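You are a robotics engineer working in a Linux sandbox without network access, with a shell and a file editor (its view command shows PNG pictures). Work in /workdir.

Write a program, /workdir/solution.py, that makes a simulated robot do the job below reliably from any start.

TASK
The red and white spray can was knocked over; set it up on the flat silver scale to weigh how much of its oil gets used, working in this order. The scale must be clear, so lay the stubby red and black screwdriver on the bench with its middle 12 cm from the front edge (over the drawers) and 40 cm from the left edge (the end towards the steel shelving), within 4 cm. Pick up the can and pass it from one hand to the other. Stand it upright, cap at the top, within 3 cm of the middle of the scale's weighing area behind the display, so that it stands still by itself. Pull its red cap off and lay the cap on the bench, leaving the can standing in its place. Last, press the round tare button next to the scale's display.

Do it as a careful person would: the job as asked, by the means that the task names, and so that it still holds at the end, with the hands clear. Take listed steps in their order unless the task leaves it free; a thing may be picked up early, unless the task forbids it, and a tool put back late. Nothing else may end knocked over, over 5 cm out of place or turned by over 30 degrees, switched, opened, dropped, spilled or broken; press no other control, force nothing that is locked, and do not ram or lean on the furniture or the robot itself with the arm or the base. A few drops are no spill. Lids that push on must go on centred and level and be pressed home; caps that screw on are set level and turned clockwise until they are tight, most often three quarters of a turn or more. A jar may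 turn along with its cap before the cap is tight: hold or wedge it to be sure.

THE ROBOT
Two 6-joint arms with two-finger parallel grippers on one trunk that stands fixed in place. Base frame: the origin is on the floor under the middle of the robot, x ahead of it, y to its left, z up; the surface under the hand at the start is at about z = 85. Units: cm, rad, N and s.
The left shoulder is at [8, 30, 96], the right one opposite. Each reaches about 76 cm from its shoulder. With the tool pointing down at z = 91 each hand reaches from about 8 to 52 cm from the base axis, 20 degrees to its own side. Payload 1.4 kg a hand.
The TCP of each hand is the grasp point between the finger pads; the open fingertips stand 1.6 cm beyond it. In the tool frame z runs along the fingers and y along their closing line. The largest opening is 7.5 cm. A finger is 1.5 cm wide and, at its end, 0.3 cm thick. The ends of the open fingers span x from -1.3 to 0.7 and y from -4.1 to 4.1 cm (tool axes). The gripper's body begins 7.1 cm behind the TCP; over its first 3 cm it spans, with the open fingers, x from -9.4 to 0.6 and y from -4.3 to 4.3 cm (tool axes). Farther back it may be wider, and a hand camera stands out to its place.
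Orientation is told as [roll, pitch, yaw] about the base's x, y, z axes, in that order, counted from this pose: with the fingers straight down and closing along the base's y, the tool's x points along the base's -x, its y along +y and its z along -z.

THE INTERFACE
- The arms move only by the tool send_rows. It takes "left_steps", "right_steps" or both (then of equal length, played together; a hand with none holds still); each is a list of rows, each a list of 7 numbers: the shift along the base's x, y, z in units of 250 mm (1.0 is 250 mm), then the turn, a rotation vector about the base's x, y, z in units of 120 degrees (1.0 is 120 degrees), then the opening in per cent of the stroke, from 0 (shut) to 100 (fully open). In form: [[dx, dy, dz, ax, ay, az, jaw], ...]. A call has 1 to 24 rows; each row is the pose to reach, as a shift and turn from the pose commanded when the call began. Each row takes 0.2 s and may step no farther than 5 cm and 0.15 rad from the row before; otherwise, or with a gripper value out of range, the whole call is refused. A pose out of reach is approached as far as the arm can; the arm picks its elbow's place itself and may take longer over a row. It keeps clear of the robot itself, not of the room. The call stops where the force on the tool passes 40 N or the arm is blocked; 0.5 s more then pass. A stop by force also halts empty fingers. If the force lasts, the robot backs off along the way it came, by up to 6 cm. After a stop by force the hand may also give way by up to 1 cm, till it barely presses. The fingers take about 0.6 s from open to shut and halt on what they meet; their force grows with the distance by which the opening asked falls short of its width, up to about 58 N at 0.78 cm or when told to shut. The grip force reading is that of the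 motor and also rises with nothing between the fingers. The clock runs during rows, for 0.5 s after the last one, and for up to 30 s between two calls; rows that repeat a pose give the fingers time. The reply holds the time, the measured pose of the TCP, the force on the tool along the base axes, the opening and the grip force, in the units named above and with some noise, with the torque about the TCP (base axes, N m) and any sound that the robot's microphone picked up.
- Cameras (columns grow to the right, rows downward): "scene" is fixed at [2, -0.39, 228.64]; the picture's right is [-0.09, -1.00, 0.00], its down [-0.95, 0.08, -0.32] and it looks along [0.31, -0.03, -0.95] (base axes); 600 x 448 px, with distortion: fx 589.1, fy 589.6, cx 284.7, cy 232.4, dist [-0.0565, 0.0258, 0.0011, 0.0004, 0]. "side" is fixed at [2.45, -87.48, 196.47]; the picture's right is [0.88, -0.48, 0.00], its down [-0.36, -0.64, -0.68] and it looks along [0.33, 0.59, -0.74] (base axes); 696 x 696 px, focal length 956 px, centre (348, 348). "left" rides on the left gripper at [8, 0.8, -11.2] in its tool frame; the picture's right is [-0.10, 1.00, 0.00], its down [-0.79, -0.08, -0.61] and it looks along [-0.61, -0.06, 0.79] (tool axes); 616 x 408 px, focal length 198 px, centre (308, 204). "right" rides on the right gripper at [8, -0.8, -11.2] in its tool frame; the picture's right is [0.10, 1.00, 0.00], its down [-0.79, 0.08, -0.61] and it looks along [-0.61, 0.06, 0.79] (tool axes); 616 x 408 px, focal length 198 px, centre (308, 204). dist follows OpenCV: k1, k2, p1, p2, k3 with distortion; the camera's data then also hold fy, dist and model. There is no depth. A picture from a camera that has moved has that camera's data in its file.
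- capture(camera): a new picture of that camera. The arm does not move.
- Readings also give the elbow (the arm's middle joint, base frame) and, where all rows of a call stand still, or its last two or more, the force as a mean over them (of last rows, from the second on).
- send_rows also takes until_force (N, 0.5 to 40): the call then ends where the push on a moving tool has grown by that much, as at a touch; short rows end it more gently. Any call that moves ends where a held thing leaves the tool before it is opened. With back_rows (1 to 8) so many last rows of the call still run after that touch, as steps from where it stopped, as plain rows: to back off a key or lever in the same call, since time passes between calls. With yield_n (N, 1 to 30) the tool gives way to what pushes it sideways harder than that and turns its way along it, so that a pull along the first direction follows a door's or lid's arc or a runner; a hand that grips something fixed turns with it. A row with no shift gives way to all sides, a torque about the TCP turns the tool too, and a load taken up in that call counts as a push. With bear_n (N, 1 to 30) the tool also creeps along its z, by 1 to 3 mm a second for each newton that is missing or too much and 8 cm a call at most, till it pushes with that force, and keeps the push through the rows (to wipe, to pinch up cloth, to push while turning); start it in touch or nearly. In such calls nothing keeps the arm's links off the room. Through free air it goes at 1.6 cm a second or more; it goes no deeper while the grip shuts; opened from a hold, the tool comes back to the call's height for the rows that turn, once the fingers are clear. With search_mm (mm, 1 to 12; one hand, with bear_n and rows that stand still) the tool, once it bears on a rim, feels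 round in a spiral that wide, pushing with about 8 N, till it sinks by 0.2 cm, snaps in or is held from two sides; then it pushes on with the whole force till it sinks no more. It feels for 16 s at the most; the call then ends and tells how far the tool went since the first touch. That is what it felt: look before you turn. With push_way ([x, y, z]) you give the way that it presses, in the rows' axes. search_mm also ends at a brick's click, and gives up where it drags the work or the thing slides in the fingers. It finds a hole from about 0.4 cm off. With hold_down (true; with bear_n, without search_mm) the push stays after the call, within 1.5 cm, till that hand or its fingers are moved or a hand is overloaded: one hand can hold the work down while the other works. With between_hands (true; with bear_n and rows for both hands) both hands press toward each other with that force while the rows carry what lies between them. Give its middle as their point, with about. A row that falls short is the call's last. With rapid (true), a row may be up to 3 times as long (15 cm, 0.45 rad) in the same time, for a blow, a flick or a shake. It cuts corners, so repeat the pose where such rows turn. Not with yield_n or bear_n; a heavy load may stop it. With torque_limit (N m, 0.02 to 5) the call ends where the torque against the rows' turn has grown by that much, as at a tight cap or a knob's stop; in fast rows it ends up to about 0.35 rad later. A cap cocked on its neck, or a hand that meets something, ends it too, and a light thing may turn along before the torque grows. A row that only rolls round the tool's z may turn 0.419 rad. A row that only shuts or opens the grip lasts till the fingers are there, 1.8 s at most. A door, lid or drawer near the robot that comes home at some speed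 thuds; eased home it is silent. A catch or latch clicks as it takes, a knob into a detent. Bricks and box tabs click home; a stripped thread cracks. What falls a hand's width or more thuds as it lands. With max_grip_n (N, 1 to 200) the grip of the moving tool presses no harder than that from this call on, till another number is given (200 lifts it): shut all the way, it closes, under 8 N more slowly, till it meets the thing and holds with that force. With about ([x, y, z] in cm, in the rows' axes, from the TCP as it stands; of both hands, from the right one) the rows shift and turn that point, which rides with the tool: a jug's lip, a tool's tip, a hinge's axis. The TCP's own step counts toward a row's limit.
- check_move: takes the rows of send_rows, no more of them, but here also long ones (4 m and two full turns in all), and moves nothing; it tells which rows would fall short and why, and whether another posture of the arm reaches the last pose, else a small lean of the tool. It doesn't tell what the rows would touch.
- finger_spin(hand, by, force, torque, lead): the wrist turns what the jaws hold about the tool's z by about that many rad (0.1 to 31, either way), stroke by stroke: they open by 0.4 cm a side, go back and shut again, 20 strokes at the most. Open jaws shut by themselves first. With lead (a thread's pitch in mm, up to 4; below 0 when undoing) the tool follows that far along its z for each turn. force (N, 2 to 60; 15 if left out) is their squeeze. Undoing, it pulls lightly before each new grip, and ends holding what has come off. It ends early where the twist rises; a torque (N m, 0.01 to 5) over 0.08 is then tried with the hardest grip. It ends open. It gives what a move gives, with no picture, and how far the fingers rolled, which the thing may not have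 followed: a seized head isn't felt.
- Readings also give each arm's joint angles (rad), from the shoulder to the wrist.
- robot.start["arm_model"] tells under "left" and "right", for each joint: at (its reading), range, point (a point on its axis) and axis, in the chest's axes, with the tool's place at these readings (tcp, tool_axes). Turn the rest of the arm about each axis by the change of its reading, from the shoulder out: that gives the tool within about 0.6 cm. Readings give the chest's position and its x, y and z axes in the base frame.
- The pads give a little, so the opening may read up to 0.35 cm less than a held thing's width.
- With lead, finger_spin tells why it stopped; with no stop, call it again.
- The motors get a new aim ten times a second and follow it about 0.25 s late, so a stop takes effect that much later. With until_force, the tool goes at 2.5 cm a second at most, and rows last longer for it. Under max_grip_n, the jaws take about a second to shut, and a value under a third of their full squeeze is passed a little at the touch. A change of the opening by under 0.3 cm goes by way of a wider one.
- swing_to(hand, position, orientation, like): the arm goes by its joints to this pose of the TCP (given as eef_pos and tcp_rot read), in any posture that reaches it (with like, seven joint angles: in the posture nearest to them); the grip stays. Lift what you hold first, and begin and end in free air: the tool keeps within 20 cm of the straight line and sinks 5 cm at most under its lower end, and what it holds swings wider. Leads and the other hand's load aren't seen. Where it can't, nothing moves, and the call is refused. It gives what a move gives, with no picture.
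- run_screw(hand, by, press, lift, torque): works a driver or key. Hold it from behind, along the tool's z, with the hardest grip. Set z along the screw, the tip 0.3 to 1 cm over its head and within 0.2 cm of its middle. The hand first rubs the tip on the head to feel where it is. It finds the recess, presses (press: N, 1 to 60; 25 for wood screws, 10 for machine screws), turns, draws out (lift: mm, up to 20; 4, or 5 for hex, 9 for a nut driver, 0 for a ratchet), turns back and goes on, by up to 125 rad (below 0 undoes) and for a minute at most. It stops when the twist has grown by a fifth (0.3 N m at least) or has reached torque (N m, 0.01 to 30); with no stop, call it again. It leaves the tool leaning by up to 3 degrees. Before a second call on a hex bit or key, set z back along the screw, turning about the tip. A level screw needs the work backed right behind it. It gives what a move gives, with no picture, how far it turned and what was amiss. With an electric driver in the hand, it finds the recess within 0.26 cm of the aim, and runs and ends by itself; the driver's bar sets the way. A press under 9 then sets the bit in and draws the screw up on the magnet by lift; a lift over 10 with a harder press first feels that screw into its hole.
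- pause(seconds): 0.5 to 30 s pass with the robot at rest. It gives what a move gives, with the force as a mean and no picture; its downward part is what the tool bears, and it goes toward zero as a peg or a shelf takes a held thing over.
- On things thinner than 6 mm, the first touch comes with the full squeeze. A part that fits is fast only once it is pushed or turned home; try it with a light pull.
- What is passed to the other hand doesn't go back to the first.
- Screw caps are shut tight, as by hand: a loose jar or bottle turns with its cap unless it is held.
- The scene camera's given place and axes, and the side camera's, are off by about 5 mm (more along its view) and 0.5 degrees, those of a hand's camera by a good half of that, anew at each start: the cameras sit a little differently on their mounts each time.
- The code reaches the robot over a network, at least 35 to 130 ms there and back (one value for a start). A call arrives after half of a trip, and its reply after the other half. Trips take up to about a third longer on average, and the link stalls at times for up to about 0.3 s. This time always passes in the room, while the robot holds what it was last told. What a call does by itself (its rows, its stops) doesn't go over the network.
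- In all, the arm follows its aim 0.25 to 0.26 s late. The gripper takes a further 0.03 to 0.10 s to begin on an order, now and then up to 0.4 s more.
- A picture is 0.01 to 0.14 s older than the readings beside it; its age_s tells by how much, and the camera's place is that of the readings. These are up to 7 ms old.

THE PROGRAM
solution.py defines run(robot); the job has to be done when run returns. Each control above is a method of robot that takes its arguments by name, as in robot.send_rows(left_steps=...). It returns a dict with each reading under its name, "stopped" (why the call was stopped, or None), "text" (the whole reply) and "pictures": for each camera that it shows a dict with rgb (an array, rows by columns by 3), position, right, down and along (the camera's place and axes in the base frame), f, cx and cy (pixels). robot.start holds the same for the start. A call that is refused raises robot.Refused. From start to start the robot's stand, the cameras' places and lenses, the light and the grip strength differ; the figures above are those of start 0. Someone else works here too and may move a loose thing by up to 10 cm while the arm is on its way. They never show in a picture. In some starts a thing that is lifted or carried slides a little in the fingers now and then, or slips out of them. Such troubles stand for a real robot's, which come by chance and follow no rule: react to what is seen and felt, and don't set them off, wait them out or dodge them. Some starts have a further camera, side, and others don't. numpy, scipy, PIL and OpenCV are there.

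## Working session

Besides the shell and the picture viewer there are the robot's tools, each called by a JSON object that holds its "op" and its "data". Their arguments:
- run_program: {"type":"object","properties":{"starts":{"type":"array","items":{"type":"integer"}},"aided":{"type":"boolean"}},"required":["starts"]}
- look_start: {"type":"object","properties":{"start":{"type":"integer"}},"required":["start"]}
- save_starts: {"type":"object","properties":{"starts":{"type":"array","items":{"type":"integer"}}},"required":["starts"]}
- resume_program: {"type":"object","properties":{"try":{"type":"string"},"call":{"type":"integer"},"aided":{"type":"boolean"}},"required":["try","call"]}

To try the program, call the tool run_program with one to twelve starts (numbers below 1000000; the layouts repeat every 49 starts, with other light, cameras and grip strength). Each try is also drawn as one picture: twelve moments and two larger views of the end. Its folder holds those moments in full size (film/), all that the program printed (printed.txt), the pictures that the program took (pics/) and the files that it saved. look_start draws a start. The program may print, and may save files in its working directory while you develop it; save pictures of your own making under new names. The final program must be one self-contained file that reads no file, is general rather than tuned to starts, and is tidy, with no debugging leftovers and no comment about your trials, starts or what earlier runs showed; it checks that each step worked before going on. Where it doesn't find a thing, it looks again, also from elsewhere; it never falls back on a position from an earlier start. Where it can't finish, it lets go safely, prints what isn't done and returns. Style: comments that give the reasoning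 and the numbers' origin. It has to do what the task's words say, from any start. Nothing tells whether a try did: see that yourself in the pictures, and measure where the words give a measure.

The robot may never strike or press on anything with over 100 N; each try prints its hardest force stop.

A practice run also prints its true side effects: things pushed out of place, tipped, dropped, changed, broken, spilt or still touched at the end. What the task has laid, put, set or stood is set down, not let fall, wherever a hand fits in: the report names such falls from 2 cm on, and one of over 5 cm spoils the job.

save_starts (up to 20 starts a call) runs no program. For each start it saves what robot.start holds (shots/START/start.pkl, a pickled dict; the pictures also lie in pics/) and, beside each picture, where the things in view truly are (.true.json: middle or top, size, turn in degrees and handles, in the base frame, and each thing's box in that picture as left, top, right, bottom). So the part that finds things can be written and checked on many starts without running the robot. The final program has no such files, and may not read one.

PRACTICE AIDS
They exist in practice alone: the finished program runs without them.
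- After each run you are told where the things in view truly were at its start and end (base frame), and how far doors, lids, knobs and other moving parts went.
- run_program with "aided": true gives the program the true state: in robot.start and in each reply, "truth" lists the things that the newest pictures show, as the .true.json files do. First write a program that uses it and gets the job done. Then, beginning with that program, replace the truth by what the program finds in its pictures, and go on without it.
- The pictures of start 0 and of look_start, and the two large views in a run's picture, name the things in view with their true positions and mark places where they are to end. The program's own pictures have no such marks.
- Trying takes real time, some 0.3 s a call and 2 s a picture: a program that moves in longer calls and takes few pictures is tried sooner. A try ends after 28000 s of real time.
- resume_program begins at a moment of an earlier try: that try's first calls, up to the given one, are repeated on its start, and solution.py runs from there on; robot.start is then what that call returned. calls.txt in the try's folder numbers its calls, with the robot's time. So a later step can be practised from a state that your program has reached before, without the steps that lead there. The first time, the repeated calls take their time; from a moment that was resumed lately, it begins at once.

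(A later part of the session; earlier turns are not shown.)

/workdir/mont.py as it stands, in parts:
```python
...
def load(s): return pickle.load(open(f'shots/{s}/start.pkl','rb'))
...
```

View /workdir/v/m.png

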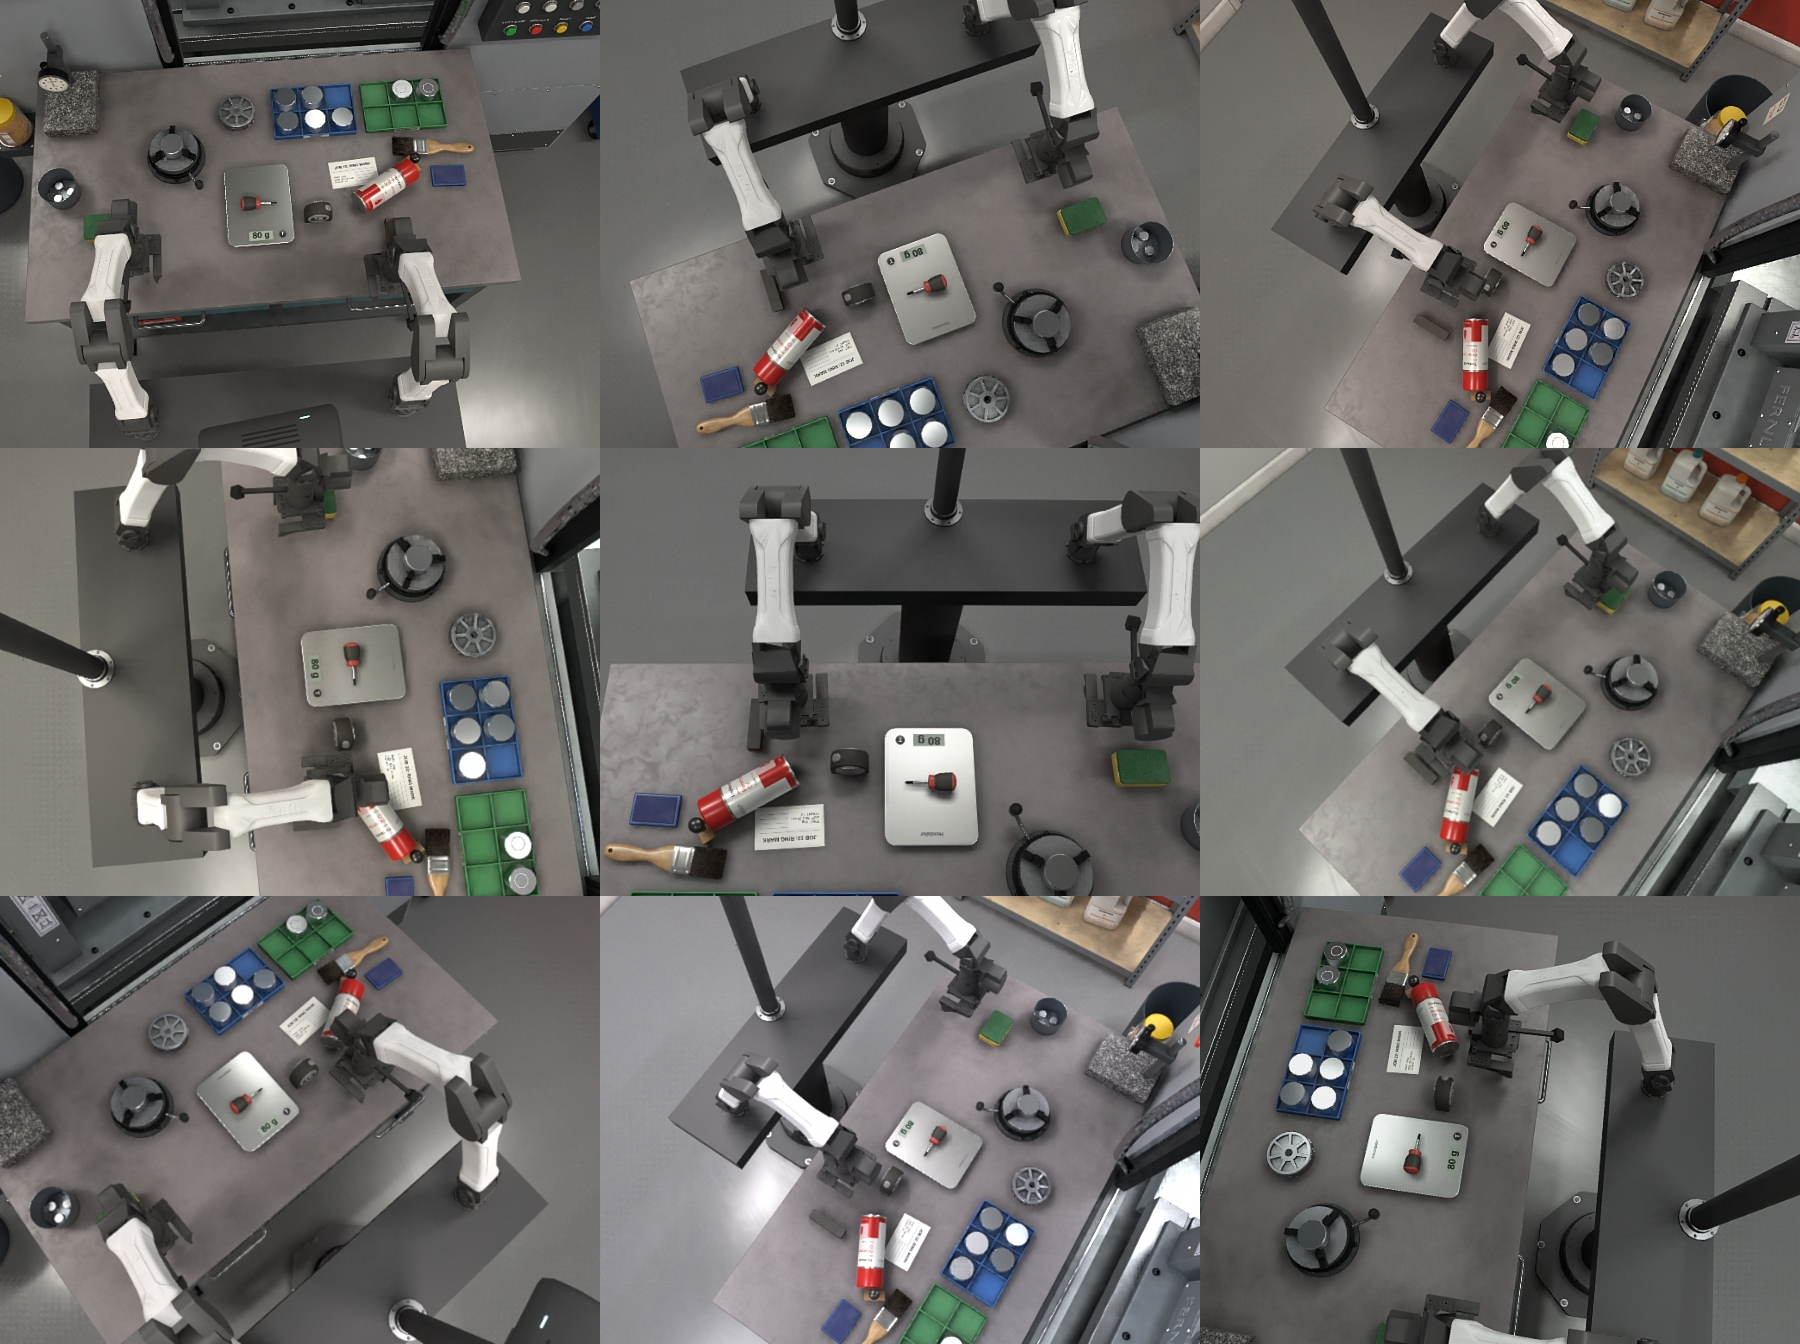

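View /workdir/v/a.png

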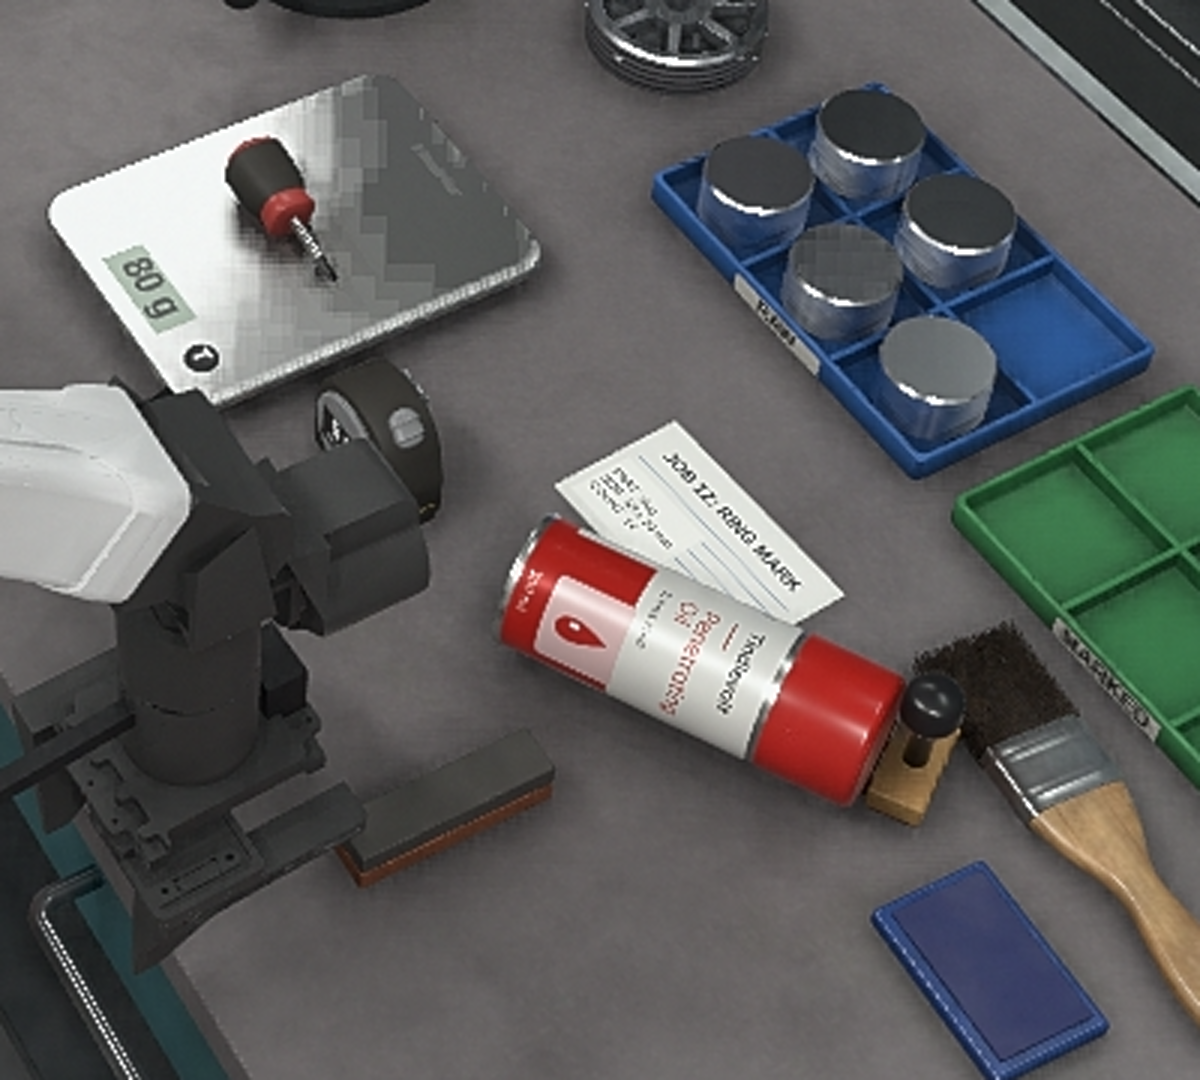

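```bash
cd /workdir; mkdir -p dev; cat > dev/kin.py <<'E'
import numpy as np, cv2, time, pickle
from scipy.spatial.transform import Rotation as Rot
R0=np.diag([-1.,1.,-1.])
def rot(v): return Rot.from_rotvec(np.asarray(v,float)).as_matrix()
def logr(R): return Rot.from_matrix(R).as_rotvec()
def rpy2R(r): return Rot.from_euler('xyz',r).as_matrix()@R0
def R2rpy(R): return Rot.from_matrix(R@R0).as_euler('xyz')
def unit(v): v=np.asarray(v,float); return v/np.linalg.norm(v)
class Kin:
    def __init__(s,start,h):
        m=start['arm_model'][h]; k=[0,1,3,4,5,6]
        s.at=np.array(m['at'])[k]; s.rng=np.array(m['range'])[k]
        s.pt=np.array(m['point'])[k]+start['chest position']; s.ax=np.array([unit(m['axis'][i]) for i in k])
        s.tcp=np.array(m['tcp'])+start['chest position']; s.R=Rot.from_matrix(np.array(m['tool_axes']).T).as_matrix()
    def fk(s,q,full=False):
        R=np.eye(3); t=np.zeros(3); P=[];A=[]
        for i in range(6):
            P.append(R@s.pt[i]+t); A.append(R@s.ax[i])
            Ri=cv2.Rodrigues(s.ax[i]*(q[i]-s.at[i]))[0]
            t=t+R@(s.pt[i]-Ri@s.pt[i]); R=R@Ri
        if full: return R@s.tcp+t,R@s.R,np.array(P),np.array(A)
        return R@s.tcp+t,R@s.R
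    def ik(s,p,R,q0=None,n=60):
        q=np.array(s.at if q0 is None else q0,float)
        for _ in range(n):
            p1,R1,P,A=s.fk(q,True)
            e=np.r_[p-p1,20*cv2.Rodrigues(R@R1.T)[0].ravel()]
            if np.linalg.norm(e)<0.02: break
            J=np.vstack([np.cross(A,p1-P).T,20*A.T])
            dq=np.linalg.solve(J.T@J+1.0*np.eye(6),J.T@e)
            dq*=min(1,0.4/np.abs(dq).max())
            q=np.clip(q+dq,s.rng[:,0],s.rng[:,1])
        return q,np.linalg.norm(e)
def toolR(az,pitch,roll=0):
    """z at azimuth az, pitch below horizontal (deg)"""
    az,pitch,roll=np.radians([az,pitch,roll])
    return rot([0,0,az])@rot([0,-(np.pi/2-pitch),0])@R0@rot([0,0,roll])
def project(c,P):
    d=np.asarray(P,float)-c['position']
    z=d@np.asarray(c['along']); x=d@np.asarray(c['right'])/z; y=d@np.asarray(c['down'])/z
    if 'dist' in c:
        k1,k2,p1,p2,k3=c['dist']; r=x*x+y*y; g=1+k1*r+k2*r*r+k3*r**3
        x,y=x*g+2*p1*x*y+p2*(r+2*x*x),y*g+p1*(r+2*y*y)+2*p2*x*y
    return np.stack([c['f']*x+c['cx'],c.get('fy',c['f'])*y+c['cy']],-1)
E
cat > dev/exp_base.py <<'E'
class X:
    def __init__(s,robot):
        s.r=robot; s.last=robot.start; s.jaw={'left':100,'right':100}; s.log=[]
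    def pose(s,h): return np.array(s.last[h+'_eef_pos']),rpy2R(s.last[h+'_tcp_rot'])
    def move(s,h,p,R=None,jaw=None,step=3.0,**kw):
        p0,Ra=s.pose(h)
        if R is None: R=Ra
        if jaw is not None: s.jaw[h]=jaw
        d=np.array(p)-p0; w=logr(R@Ra.T)
        n=int(max(np.linalg.norm(d)/step,np.linalg.norm(w)/0.12))+1
        k=(n+21)//22; n=(n+k-1)//k
        for _ in range(k):
            rows=[list(map(float,np.r_[d/k*min(i+1,n)/n/25,w/k*min(i+1,n)/n/np.radians(120),s.jaw[h]])) for i in range(n+2)]
            t=time.time(); s.last=s.r.send_rows(**{h+'_steps':rows},**kw)
        p1,R1=s.pose(h)
        print('move',h,np.round(p,1),'err',np.round(p1-p,2),np.round(np.degrees(logr(R1@R.T)),1),'F',s.last[h+'_wrist_force'],'w',s.last[h+'_grip_width'],s.last[h+'_gripper_force'],s.last['stopped'],'clock',s.last['clock'],'real %.1f'%(time.time()-t),list(s.last['pictures']))
    def snap(s,tag,*cams):
        for c in cams:
            r=s.r.capture(camera=c)
            d={k:v for k,v in r.items() if k!='pictures'}; d['pic']=dict(r['pictures'][c]); d['cam']=c; d['tag']=tag
            d['last']={k:v for k,v in s.last.items() if k not in('pictures','truth')}
            s.log.append(d)
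    def save(s): pickle.dump(s.log,open('log.pkl','wb'))
E
cat > dev/e1.py <<'E'
def run(robot):
    x=X(robot)
    x.move('left',[36,30,105]); print(x.last['text'])
    x.move('right',[32,-30,105])
    x.snap('up','scene'); print(x.log[-1]['text'], x.log[-1].keys())
    x.move('left',[42,14,112],toolR(-80,10))
    x.move('right',[42,-8,112],toolR(80,10))
    x.snap('face','scene','side','left','right')
    x.move('right',[48,-12,115],toolR(10,0))
    x.snap('side','scene','side','left')
    x.move('right',[48,-12,115],toolR(10,0,90))
    x.snap('roll','scene','side','left')
    x.move('right',[48,-12,115],toolR(10,0,-90))
    x.snap('roll2','scene','side','left')
    x.move('right',[48,-12,115],toolR(10,0,-90),jaw=0)
    x.snap('shut','scene','side','left','right')
    print(robot.check_move(right_steps=[[2,0,0,0,0,0,0]]))
    x.save()
E
cat dev/kin.py dev/exp_base.py dev/e1.py > solution.py
python3 - <<'E'
import sys; sys.path.insert(0,'dev')
from kin import *
st=pickle.load(open('shots/0/start.pkl','rb'))
K={h:Kin(st,h) for h in('left','right')}
for h,p,R in [('left',[42,14,112],toolR(-80,10)),('right',[42,-8,112],toolR(80,10)),('right',[48,-12,115],toolR(10,0)),('right',[48,-12,115],toolR(10,0,90))]:
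    print(K[h].ik(np.array(p,float),R))
for h in K:
    p,R,P,A=K[h].fk([0,0,0,0,np.pi/2,0],True); print(p,R.round(3),P.round(2),A.round(3))
E
```

```text
(array([ 0.01852772,  0.02754311,  1.71046867,  0.57809719,  0.25937027,
       -0.72825479]), np.float64(0.015513605741607825))
(array([ 0.19637651,  0.00316241,  1.80640783,  0.21411326,  0.40826   ,
       -0.41999403]), np.float64(0.00021520861914261407))
(array([ 5.32311015e-01, -1.80092865e-01,  2.09458652e+00, -3.43658398e-01,
        1.92873039e+00, -1.13133836e-04]), np.float64(0.008753891613462923))
(array([ 0.38736139, -0.19570585,  2.28500508, -0.51842974,  1.78373771,
        1.57076495]), np.float64(0.0024894220431400816))
[  6.37132035  29.99323822 170.95054496] [[ 1.  0. -0.]
 [-0.  1. -0.]
 [ 0.  0.  1.]] [[  5.98  30.    91.93]
 [  7.98  30.    96.02]
 [  7.98  29.99 122.41]
 [  1.97  30.   146.91]
 [ -1.98  30.   154.32]
 [  1.97  30.   157.84]] [[ 0.  0. -1.]
 [ 0.  1.  0.]
 [ 0.  1. -0.]
 [ 0.  1. -0.]
 [-1.  0. -0.]
 [ 0.  0. -1.]]
[  6.37413504 -29.9959741  170.95568645] [[ 1. -0. -0.]
 [ 0.  1.  0.]
 [ 0. -0.  1.]] [[  5.98 -30.    91.93]
 [  7.98 -30.    96.02]
 [  7.98 -29.99 122.42]
 [  1.98 -30.   146.92]
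 [ -1.97 -30.   154.33]
 [  1.97 -30.   157.85]] [[ 0.  0.  1.]
 [-0.  1.  0.]
 [-0.  1. -0.]
 [-0.  1.  0.]
 [ 1.  0.  0.]
 [-0.  0.  1.]]
```

{"op": "run_program", "data": {"starts": [0], "aided": true}}

```text
start 0: the program ran to its end; ended at 25 s after 29 calls; force stops 0; side effects: none; picture: runs/003_start0/film.png
truly, at the start (base frame, cm): stubby screwdriver middle [57.8, 0.0, 88.4], turned -90.0 degrees; loading bench top [63.5, -2.5, 85.0], turned -90.0 degrees; penetrating oil can middle [59.4, -32.6, 88.3], turned -150.0 degrees; parts scale pan top [59.8, 0.0, 86.8], turned -90.0 degrees; parts scale tare button middle [49.4, -5.5, 86.9], slid to -0.0 (shut 0.0, open 0.2); oilstone middle [46.2, -33.2, 86.2], turned -1.0 degrees; sponge middle [55.0, 40.0, 86.6]; tool drawer middle [50.1, 26.0, 72.1], slid to 0.0 (shut 0.0, open 38.0); clamp drawer middle [50.1, -31.0, 72.1], slid to 0.0 (shut 0.0, open 38.0); tape measure middle [54.0, -15.0, 88.3], turned -90.0 degrees; chuck lever middle [63.9, 15.1, 89.6], turned to 90.3 degrees (shut 0.0, open 100.0); aluminium offcut middle [66.0, 48.9, 85.8], turned -90.0 degrees; left chuck jaw middle [71.8, 24.8, 91.1], slid to 0.79 (shut 0.0, open 1.0); aluminium offcut middle [64.2, 52.0, 86.1], turned -90.0 degrees; scrap tin middle [66.0, 51.0, 88.0], turned -90.0 degrees; lid middle [62.9, -38.9, 88.3], turned -150.0 degrees
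truly, at the end (base frame, cm): stubby screwdriver middle [57.8, 0.0, 88.4], turned -90.0 degrees; loading bench top [63.5, -2.5, 85.0], turned -90.0 degrees; penetrating oil can middle [59.4, -32.6, 88.3], turned -150.0 degrees; parts scale pan top [59.8, 0.0, 86.8], turned -90.0 degrees; parts scale tare button middle [49.4, -5.5, 86.9], slid to -0.0 (shut 0.0, open 0.2); tape measure middle [54.0, -15.0, 88.3], turned -90.0 degrees; chuck lever middle [63.9, 15.1, 89.6], turned to 90.3 degrees (shut 0.0, open 100.0); parts scale middle [58.0, 0.0, 85.9], turned -90.0 degrees; oilstone middle [46.2, -33.2, 86.2], turned -1.0 degrees; right chuck jaw middle [71.8, 17.2, 91.1], slid to 0.79 (shut 0.0, open 1.0); job card middle [65.5, -26.0, 85.1], turned -86.0 degrees; left chuck jaw middle [71.8, 24.8, 91.1], slid to 0.79 (shut 0.0, open 1.0); round aluminium slug middle [74.0, 21.0, 91.7], turned -87.0 degrees; sponge middle [55.0, 40.0, 86.6]; lid middle [62.9, -38.9, 88.3], turned -150.0 degrees; rear chuck jaw middle [78.4, 21.0, 91.1], slid to 0.79 (shut 0.0, open 1.0)
truly, parts that move: parts scale tare button slides from 0 (shut) to 2 (open) mm: -0 at the start, -0 to -0 on the way, -0 at the end; tool drawer slides from 0 (shut) to 380 (open) mm: 0 at the start, 0 to 0 on the way, 0 at the end; clamp drawer slides from 0 (shut) to 380 (open) mm: 0 at the start, 0 to 0 on the way, 0 at the end; chuck lever turns from 0 (shut) to 100 (open) degrees: 90.3 at the start, 90.3 to 90.3 on the way, 90.3 at the end; left chuck jaw slides from 0 (shut) to 10 (open) mm: 7.9 at the start, 7.9 to 7.9 on the way, 7.9 at the end; right chuck jaw slides from 0 (shut) to 10 (open) mm: 7.9 at the start, 7.9 to 7.9 on the way, 7.9 at the end; rear chuck jaw slides from 0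 (shut) to 10 (open) mm: 7.9 at the start, 7.9 to 7.9 on the way, 7.9 at the end
 reaches the last pose from here)', 'right hand would fall short': 'row 1 (row 1: joint 6 at its end (1 is at the shoulder); short by 19.6 cm and 0.0 rad; no clear posture reaches the last pose from here)', 'truth': [{'name': 'stubby screwdriver', 'centre': [57.8, 0.0, 88.4], 'size': [9.5, 3.6, 3.3], 'yaw': -90.0, 'tilt': 0, 'foot_top_z': [86.8, 90.1], 'handles': [[57.8, 2.6, 88.4]]}, {'name': 'loading bench', 'top': [63.5, -2.5, 85.0], 'size': [120.0, 58.0], 'yaw': -90.0}, {'name': 'penetrating oil can', 'centre': [59.4, -32.6, 88.3], 'size': [6.6, 6.6, 16.2], 'yaw': -150.0, 'tilt': 90, 'foot_top_z': [83.6, 93.0]}, {'name': 'parts scale pan', 'top': [59.8, 0.0, 86.8], 'size': [14.6, 14.0], 'yaw': -90.0}, {'name': 'parts scale tare button', 'centre': [49.4, -5.5, 86.9], 'handles': [[49.4, -5.5, 87.1]], 'moves': 'slides', 'axis': [0.0, 0.0, -1.0], 'now': -0.0, 'shut_open': [0.0, 0.2]}, {'name': 'tape measure', 'centre': [54.0, -15.0, 88.3], 'size': [7.2, 3.2, 6.7], 'yaw': -90.0, 'tilt': 1, 'foot_top_z': [85.0, 91.7]}, {'name': 'chuck lever', 'centre': [63.9, 15.1, 89.6], 'handles': [[63.2, 14.7, 90.3]], 'moves': 'turns', 'axis': [0.0, 0.0, 1.0], 'pivot': [74.0, 21.0, 85.0], 'now': 90.3, 'shut_open': [0.0, 100.0]}, {'name': 'parts scale', 'centre': [58.0, 0.0, 85.9], 'size': [17.0, 22.0, 1.8], 'yaw': -90.0, 'tilt': 0, 'foot_top_z': [85.0, 86.8]}, {'name': 'oilstone', 'centre': [46.2, -33.2, 86.2], 'size': [10.0, 2.5, 2.5], 'yaw': -1.0, 'tilt': 0, 'foot_top_z': [85.0, 87.5]}, {'name': 'right chuck jaw', 'centre': [71.8, 17.2, 91.1], 'moves': 'slides', 'axis': [0.5, 0.87, 0.0], 'now': 0.79, 'shut_open': [0.0, 1.0]}, {'name': 'job card', 'centre': [65.5, -26.0, 85.1], 'size': [12.7, 7.6, 0.2], 'yaw':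 -86.0, 'tilt': 0, 'foot_top_z': [85.0, 85.2]}, {'name': 'left chuck jaw', 'centre': [71.8, 24.8, 91.1], 'moves': 'slides', 'axis': [0.5, -0.87, 0.0], 'now': 0.79, 'shut_open': [0.0, 1.0]}, {'name': 'round aluminium slug', 'centre': [74.0, 21.0, 91.7], 'size': [5.8, 5.8, 3.0], 'yaw': -87.0, 'tilt': 0, 'foot_top_z': [90.2, 93.2]}, {'name': 'sponge', 'centre': [55.0, 40.0, 86.6], 'corners': [[58.0, 35.5, 85.3], [58.0, 44.5, 85.3], [52.0, 44.5, 85.3], [52.0, 35.5, 87.9]], 'top_z': 88.2}, {'name': 'lid', 'centre': [62.9, -38.9, 88.3], 'size': [6.6, 6.6, 4.6], 'yaw': -150.0, 'tilt': 90, 'foot_top_z': [83.6, 93.0]}, {'name': 'rear chuck jaw', 'centre': [78.4, 21.0, 91.1], 'moves': 'slides', 'axis': [-1.0, 0.0, 0.0], 'now': 0.79, 'shut_open': [0.0, 1.0]}], 'pictures': {}}
```

```bash
cd /workdir; ls runs/003_start0 runs/003_start0/pics | head -70 | tr '\n' ' '; cut -c1-330 runs/003_start0/printed.txt; python3 - <<'E'
import pickle,cv2,numpy as np
L=pickle.load(open('runs/003_start0/log.pkl','rb'))
ims=[l['pic']['rgb'] for l in L if l['cam'] in('left','right')]
ims=ims[:5]+ims[6:7]
cv2.imwrite('v/a.png',np.vstack([np.hstack(ims[:3]),np.hstack(ims[3:])])[:,:,::-1])
E
```

```text
runs/003_start0: calls.txt film film.png log.pkl pics printed.txt solution.py  runs/003_start0/pics: 000_left.json 000_left.png 000_right.json 000_right.png 000_scene.json 000_scene.png 000_side.json 000_side.png 003_scene.json 003_scene.png 007_scene.json 007_scene.png 008_side.json 008_side.png 009_left.json 009_left.png 010_right.json 010_right.png 012_scene.json 012_scene.png 013_side.json 013_side.png 014_left.json 014_left.png 016_scene.json 016_scene.png 017_side.json 017_side.png 018_left.json 018_left.png 021_scene.json 021_scene.png 022_side.json 022_side.png 023_left.json 023_left.png 026_scene.json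 026_scene.png 027_side.json 027_side.png 028_left.json 028_left.png 029_right.json 029_right.png move left [ 36  30 105] err [ 0.49  0.1  -3.35] [ 0.   0.9 -0.2] F [0.2, 0.5, -1.2] w 7.51 0.0 None clock 1.8 real 0.9 []
clock: 1.8
left_eef_pos: [36.49, 30.1, 101.65]
left_tcp_rot: [0.007, 0.016, -0.004]
left_wrist_force: [0.2, 0.5, -1.2]
left_torque: [-0.02, -0.01, 0.02]
left_grip_width: 7.51
left_gripper_force: 0.0
left_joint angles: [0.0, 0.326, 0.0, 1.3, 1.531, 1.578, -0.002]
left_elbow: [16.71, 30.32, 120.82]
left hand out of reach, approached as far as the arm can: row 6 (row 6: joint 4 at its end (1 is at the shoulder); short by 2.9 cm and 0.0 rad)
right_eef_pos: [30.65, -30.23, 88.43]
right_tcp_rot: [-0.005, -0.003, 0.0]
right_wrist_force: [0.0, -0.4, -0.4]
right_torque: [-0.01, 0.0, 0.0]
right_grip_width: 7.48
right_gripper_force: 0.0
right_joint angles: [-0.005, 0.138, 0.0, 2.065, 0.934, 1.576, -0.005]
right_elbow: [11.66, -30.08, 122.0]
left joints allow a turn about the tool's z of: [2.094, -2.094]
chest position: [-0.02, 0.0, 96.02]
chest axes: [[1.0, 0.0, 0.0], [0.0, 1.0, 0.0], [0.0, 0.0, 1.0]]
move right [ 32 -30 105] err [-0.16 -0.16 -1.79] [ 0.  -0.2  0.1] F [-4.1, -1.0, -1.9] w 7.48 0.1 None clock 3.5 real 0.8 []
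taken dict_keys(['stopped', 'text', 'taken', 'truth', 'pic', 'cam', 'tag', 'last'])
move left [ 42  14 112] err [0.13 0.08 0.89] [-0.7 -0.4  0.3] F [0.0, 0.9, 1.0] w 7.51 0.1 None clock 7.7 real 1.8 []
move right [ 42  -8 112] err [ 0.14 -0.02  0.52] [-0.4 -0.5 -0.5] F [0.8, -1.3, 0.8] w 7.48 0.2 None clock 11.9 real 1.7 []
move right [ 48 -12 115] err [-0.35  0.01 -1.14] [-0.2  0.8  0.9] F [-2.4, -2.1, -1.4] w 7.48 0.1 None clock 15.3 real 1.3 []
move right [ 48 -12 115] err [0.16 0.24 0.85] [ 0.3  0.6 -0.7] F [1.0, 0.3, 1.1] w 7.48 0.0 None clock 19.5 real 1.7 []
move right [ 48 -12 115] err [ 0.24 -0.06  0.97] [-150.2  -25.5   -0.3] F [-0.4, -1.2, 2.1] w 7.48 0.0 None clock 22.0 real 0.4 []
move right [ 48 -12 115] err [ 0.26 -0.01  0.95] [-150.1  -25.7   -0.7] F [0.6, 0.2, -0.3] w 0.0 42.8 None clock 24.2 real 0.4 []
{'stopped': None, 'text': 'right hand would fall short: row 1 (row 1: joint 6 at its end (1 is at the shoulder); short by 19.6 cm and 0.0 rad; no clear posture reaches the last pose from here)', 'right hand would fall short': 'row 1 (row 1: joint 6 at its end (1 is at the shoulder); short by 19.6 cm and 0.0 rad; no clear posture
```

View /workdir/v/a.png

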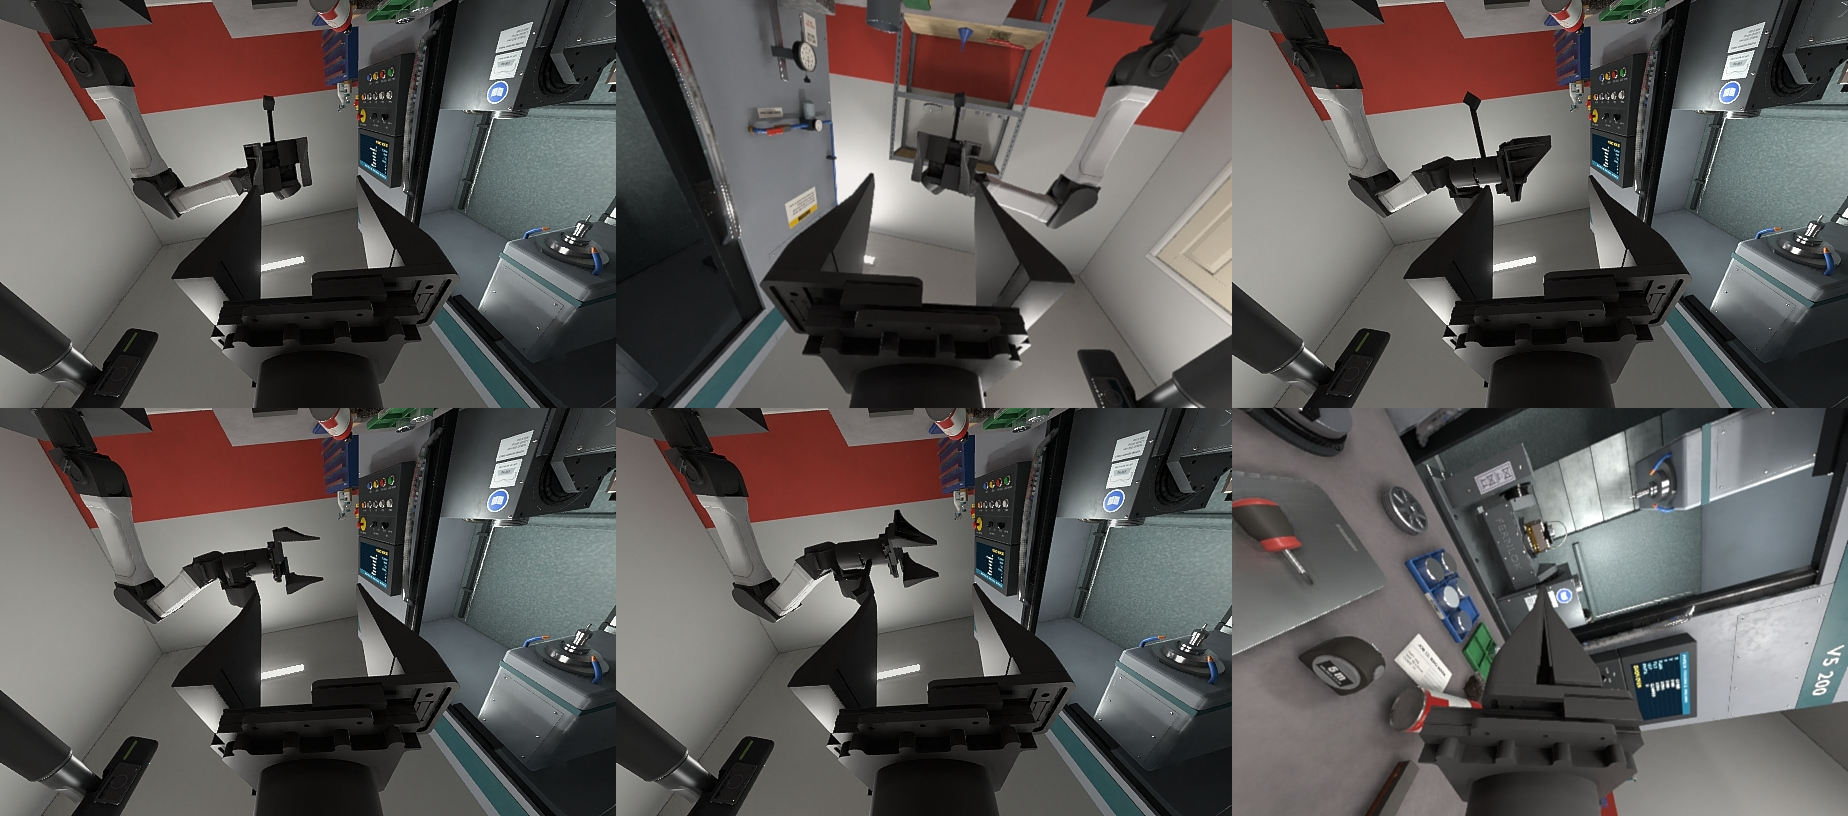

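```bash
cd /workdir; cat > dev/e2.py <<'E'
def run(robot):
    x=X(robot)
    x.move('left',[36,30,100])
    x.move('right',[32,-30,100])
    x.move('right',[48,-8,115],toolR(30,0))
    x.move('left',[36,3,108],toolR(-60,20))
    x.snap('side','scene','side','left')
    x.move('right',[48,-8,115],toolR(30,0,90))
    x.snap('roll','scene','side','left')
    x.move('right',[48,-8,115],toolR(30,0,90),jaw=0)
    x.snap('shut','scene','side','left','right')
    x.move('right',[30,-45,150],toolR(-29,0,0),jaw=100)
    x.snap('near','scene','side')
    x.move('right',[40,-50,135],toolR(-29,0,-47),jaw=100)
    x.snap('near2','scene','side')
    x.move('right',[40,-50,135],toolR(-29,0,43),jaw=100)
    x.snap('near3','scene','side')
    x.save()
E
cat dev/kin.py dev/exp_base.py dev/e2.py > solution.py
cat > dev/grid.py <<'E'
import sys; sys.path.insert(0,'dev')
from kin import *
def ortho(l,h,a,b,off=0,S=20):
    p=np.array(l['last'][h+'_eef_pos']); R=rpy2R(l['last'][h+'_tcp_rot'])
    u=np.arange(-30*S,6*S)/S; v=np.arange(-14*S,12*S)/S
    U,V=np.meshgrid(u,v); c=3-a-b
    P=p+U[...,None]*R[:,a]+V[...,None]*R[:,b]+off*R[:,c]
    m=project(l['pic'],P).astype(np.float32)
    im=cv2.remap(l['pic']['rgb'],m[...,0],m[...,1],cv2.INTER_CUBIC)
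    im=(255*(im/255.)**0.55).astype(np.uint8)
    for i in range(-30,6,2):
        for j in range(-14,12,2):
            cv2.circle(im,((i+30)*S,(j+14)*S),3 if i%10==0 and j%10==0 else 1,(255,255,0) if (i or j) else (255,0,0),-1)
    return im
if __name__=='__main__':
    L=pickle.load(open(sys.argv[1]+'/log.pkl','rb'))
    g={(l['tag'],l['cam']):l for l in L}
    ims=[ortho(g['side','left'],'right',2,0,4),ortho(g['roll','left'],'right',2,1),ortho(g['near2','side'],'right',2,0),ortho(g['near3','side'],'right',2,1)]
    cv2.imwrite('v/a.png',np.vstack([np.hstack(ims[:2]),np.hstack(ims[2:])])[:,:,::-1])
E
```

```text
(no output)
```

{"op": "run_program", "data": {"starts": [0]}}

```text
start 0: the program ran to its end; ended at 27 s after 25 calls; force stops 0; side effects: none; picture: runs/004_start0/film.png
truly, at the start (base frame, cm): stubby screwdriver middle [57.8, 0.0, 88.4], turned -90.0 degrees; loading bench top [63.5, -2.5, 85.0], turned -90.0 degrees; penetrating oil can middle [59.4, -32.6, 88.3], turned -150.0 degrees; parts scale pan top [59.8, 0.0, 86.8], turned -90.0 degrees; parts scale tare button middle [49.4, -5.5, 86.9], slid to -0.0 (shut 0.0, open 0.2); oilstone middle [46.2, -33.2, 86.2], turned -1.0 degrees; sponge middle [55.0, 40.0, 86.6]; tool drawer middle [50.1, 26.0, 72.1], slid to 0.0 (shut 0.0, open 38.0); clamp drawer middle [50.1, -31.0, 72.1], slid to 0.0 (shut 0.0, open 38.0); tape measure middle [54.0, -15.0, 88.3], turned -90.0 degrees; chuck lever middle [63.9, 15.1, 89.6], turned to 90.3 degrees (shut 0.0, open 100.0); aluminium offcut middle [66.0, 48.9, 85.8], turned -90.0 degrees; left chuck jaw middle [71.8, 24.8, 91.1], slid to 0.79 (shut 0.0, open 1.0); aluminium offcut middle [64.2, 52.0, 86.1], turned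 -90.0 degrees; scrap tin middle [66.0, 51.0, 88.0], turned -90.0 degrees; lid middle [62.9, -38.9, 88.3], turned -150.0 degrees
truly, at the end (base frame, cm): stubby screwdriver middle [57.8, 0.0, 88.4], turned -90.0 degrees; loading bench top [63.5, -2.5, 85.0], turned -90.0 degrees; penetrating oil can middle [59.4, -32.6, 88.3], turned -150.0 degrees; parts scale pan top [59.8, 0.0, 86.8], turned -90.0 degrees; parts scale tare button middle [49.4, -5.5, 86.9], slid to -0.0 (shut 0.0, open 0.2); parts scale middle [58.0, 0.0, 85.9], turned -90.0 degrees; tape measure middle [54.0, -15.0, 88.3], turned -90.0 degrees; chuck lever middle [63.9, 15.1, 89.6], turned to 90.3 degrees (shut 0.0, open 100.0); right chuck jaw middle [71.8, 17.2, 91.1], slid to 0.79 (shut 0.0, open 1.0); oilstone middle [46.2, -33.2, 86.2], turned -1.0 degrees
truly, parts that move: parts scale tare button slides from 0 (shut) to 2 (open) mm: -0 at the start, -0 to -0 on the way, -0 at the end; tool drawer slides from 0 (shut) to 380 (open) mm: 0 at the start, 0 to 0 on the way, 0 at the end; clamp drawer slides from 0 (shut) to 380 (open) mm: 0 at the start, 0 to 0 on the way, 0 at the end; chuck lever turns from 0 (shut) to 100 (open) degrees: 90.3 at the start, 90.3 to 90.3 on the way, 90.3 at the end; left chuck jaw slides from 0 (shut) to 10 (open) mm: 7.9 at the start, 7.9 to 7.9 on the way, 7.9 at the end; right chuck jaw slides from 0 (shut) to 10 (open) mm: 7.9 at the start, 7.9 to 7.9 on the way, 7.9 at the end
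move left [ 36  30 100] err [-0.13  0.12 -0.45] [ 0.   0.8 -0.2] F [0.3, 0.5, -1.2] w 7.51 0.1 None clock 2.0 real 1.1 []
move right [ 32 -30 100] err [-0.05 -0.04 -0.11] [ 0.  -0.2  0.1] F [-2.3, -0.5, -2.1] w 7.48 0.1 None clock 3.7 real 1.0 []
move right [ 48  -8 115] err [ 0.05 -0.16  0.45] [ 0.3  0.3 -0.6] F [-0.6, -0.7, 2.2] w 7.48 0.2 None clock 7.5 real 1.9 []
move left [ 36   3 108] err [0.2  0.12 0.5 ] [-0.5  0.2  0.7] F [0.1, -0.1, 1.6] w 7.51 0.1 None clock 11.2 real 2.1 []
move right [ 48  -8 115] err [-0.1   0.31  0.12] [-0.  -1.   0.1] F [0.2, 0.5, 2.4] w 7.48 0.0 None clock 15.2 real 1.8 []
move right [ 48  -8 115] err [ 0.03 -0.03  0.03] [ 0.  -0.6  0. ] F [-0.3, -0.1, 0.0] w 0.01 42.6 None clock 16.6 real 0.6 []
move right [ 30 -45 150] err [  5.38  10.69 -10.6 ] [27.3 -0.4 12.8] F [1.0, 3.6, -3.0] w 7.51 0.1 None clock 20.0 real 1.7 []
move right [ 40 -50 135] err [ 0.02 -0.07 -0.2 ] [ 0.4  0.2 -0.4] F [2.1, 0.5, 3.4] w 7.51 0.0 None clock 23.3 real 1.7 []
move right [ 40 -50 135] err [-0.04 -0.16 -0.03] [-0.2  1.1 -0.7] F [2.4, -1.3, 3.9] w 7.51 0.1 None clock 27.2 real 2.0 []
```

```bash
cd /workdir; python3 dev/grid.py runs/004_start0
```

```text
(no output)
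```

View /workdir/v/a.png

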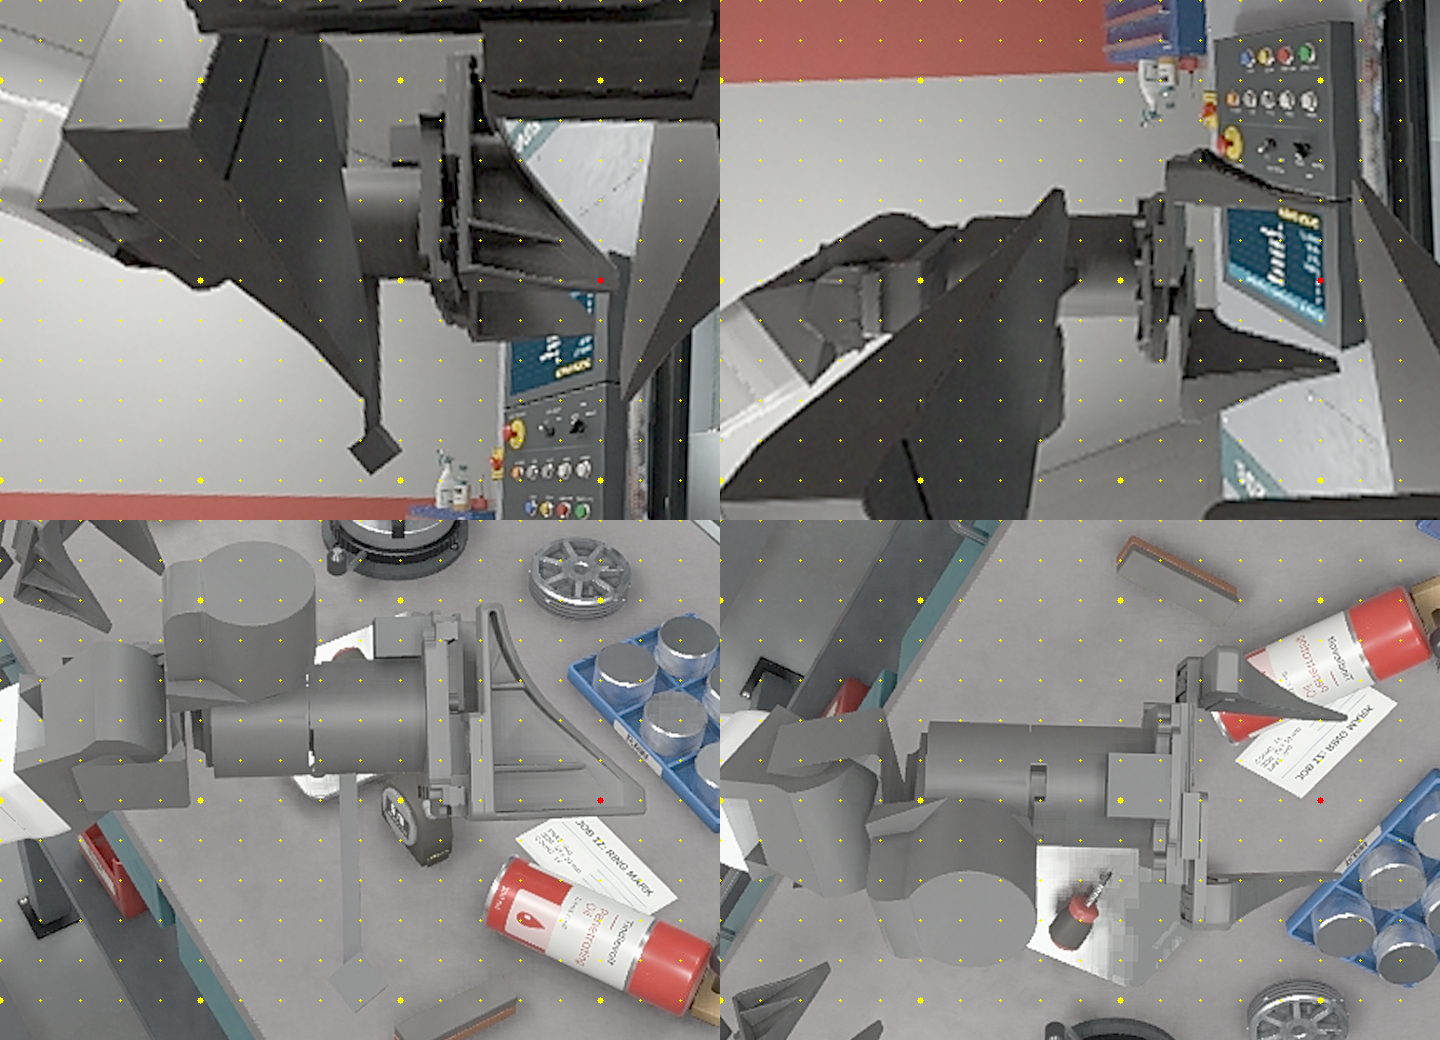

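```bash
cd /workdir; cat > dev/e3.py <<'E'
def run(robot):
    x=X(robot)
    T={t['name']:t for t in robot.start['truth']}
    o=np.array(T['parts scale pan']['top'])-[59.8,0,86.8]
    x.move('left',[38,30,100])
    x.move('right',[36,-30,100])
    for i,(p,a) in enumerate([([42,30,108],(0,65,0)),([44,15,106],(-25,60,0)),([50,8,100],(-28,55,0)),([50,8,100],(-28,55,45)),([53,5,95],(-50,50,35)),([46,-3,92],(-40,55,0)),([52,8,108],(-70,35,0)),([56,4,106],(-80,15,0)),([40,0,108],(-85,10,0)),([44,15,106],(-25,60,0)),([36,46,104],(25,75,0)),([25,45,105],(40,70,0))]):
        x.move('left',p+o*(i<11),toolR(*a)); x.snap('L%d'%i,'left')
    for i,(p,a) in enumerate([([42,-15,106],(25,60,0)),([50,-6,100],(28,55,0)),([47,-6,92],(30,60,0)),([50,-6,100],(28,55,-45)),([52,-8,108],(70,35,0)),([56,-4,108],(80,15,0)),([50,-24,103],(-25,55,30)),([54,-27,96],(-28,60,33)),([42,-15,106],(25,60,0)),([25,-45,105],(-40,70,0))]):
        x.move('right',p+o*(i<9),toolR(*a)); x.snap('R%d'%i,'right')
    x.snap('park','scene','side')
    x.save()
E
sed -i "s/^        print('move'/        if VERB: print('move'/; 1i VERB=False" dev/exp_base.py
cat dev/kin.py dev/exp_base.py dev/e3.py > solution.py
```

```text
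(no output)
```

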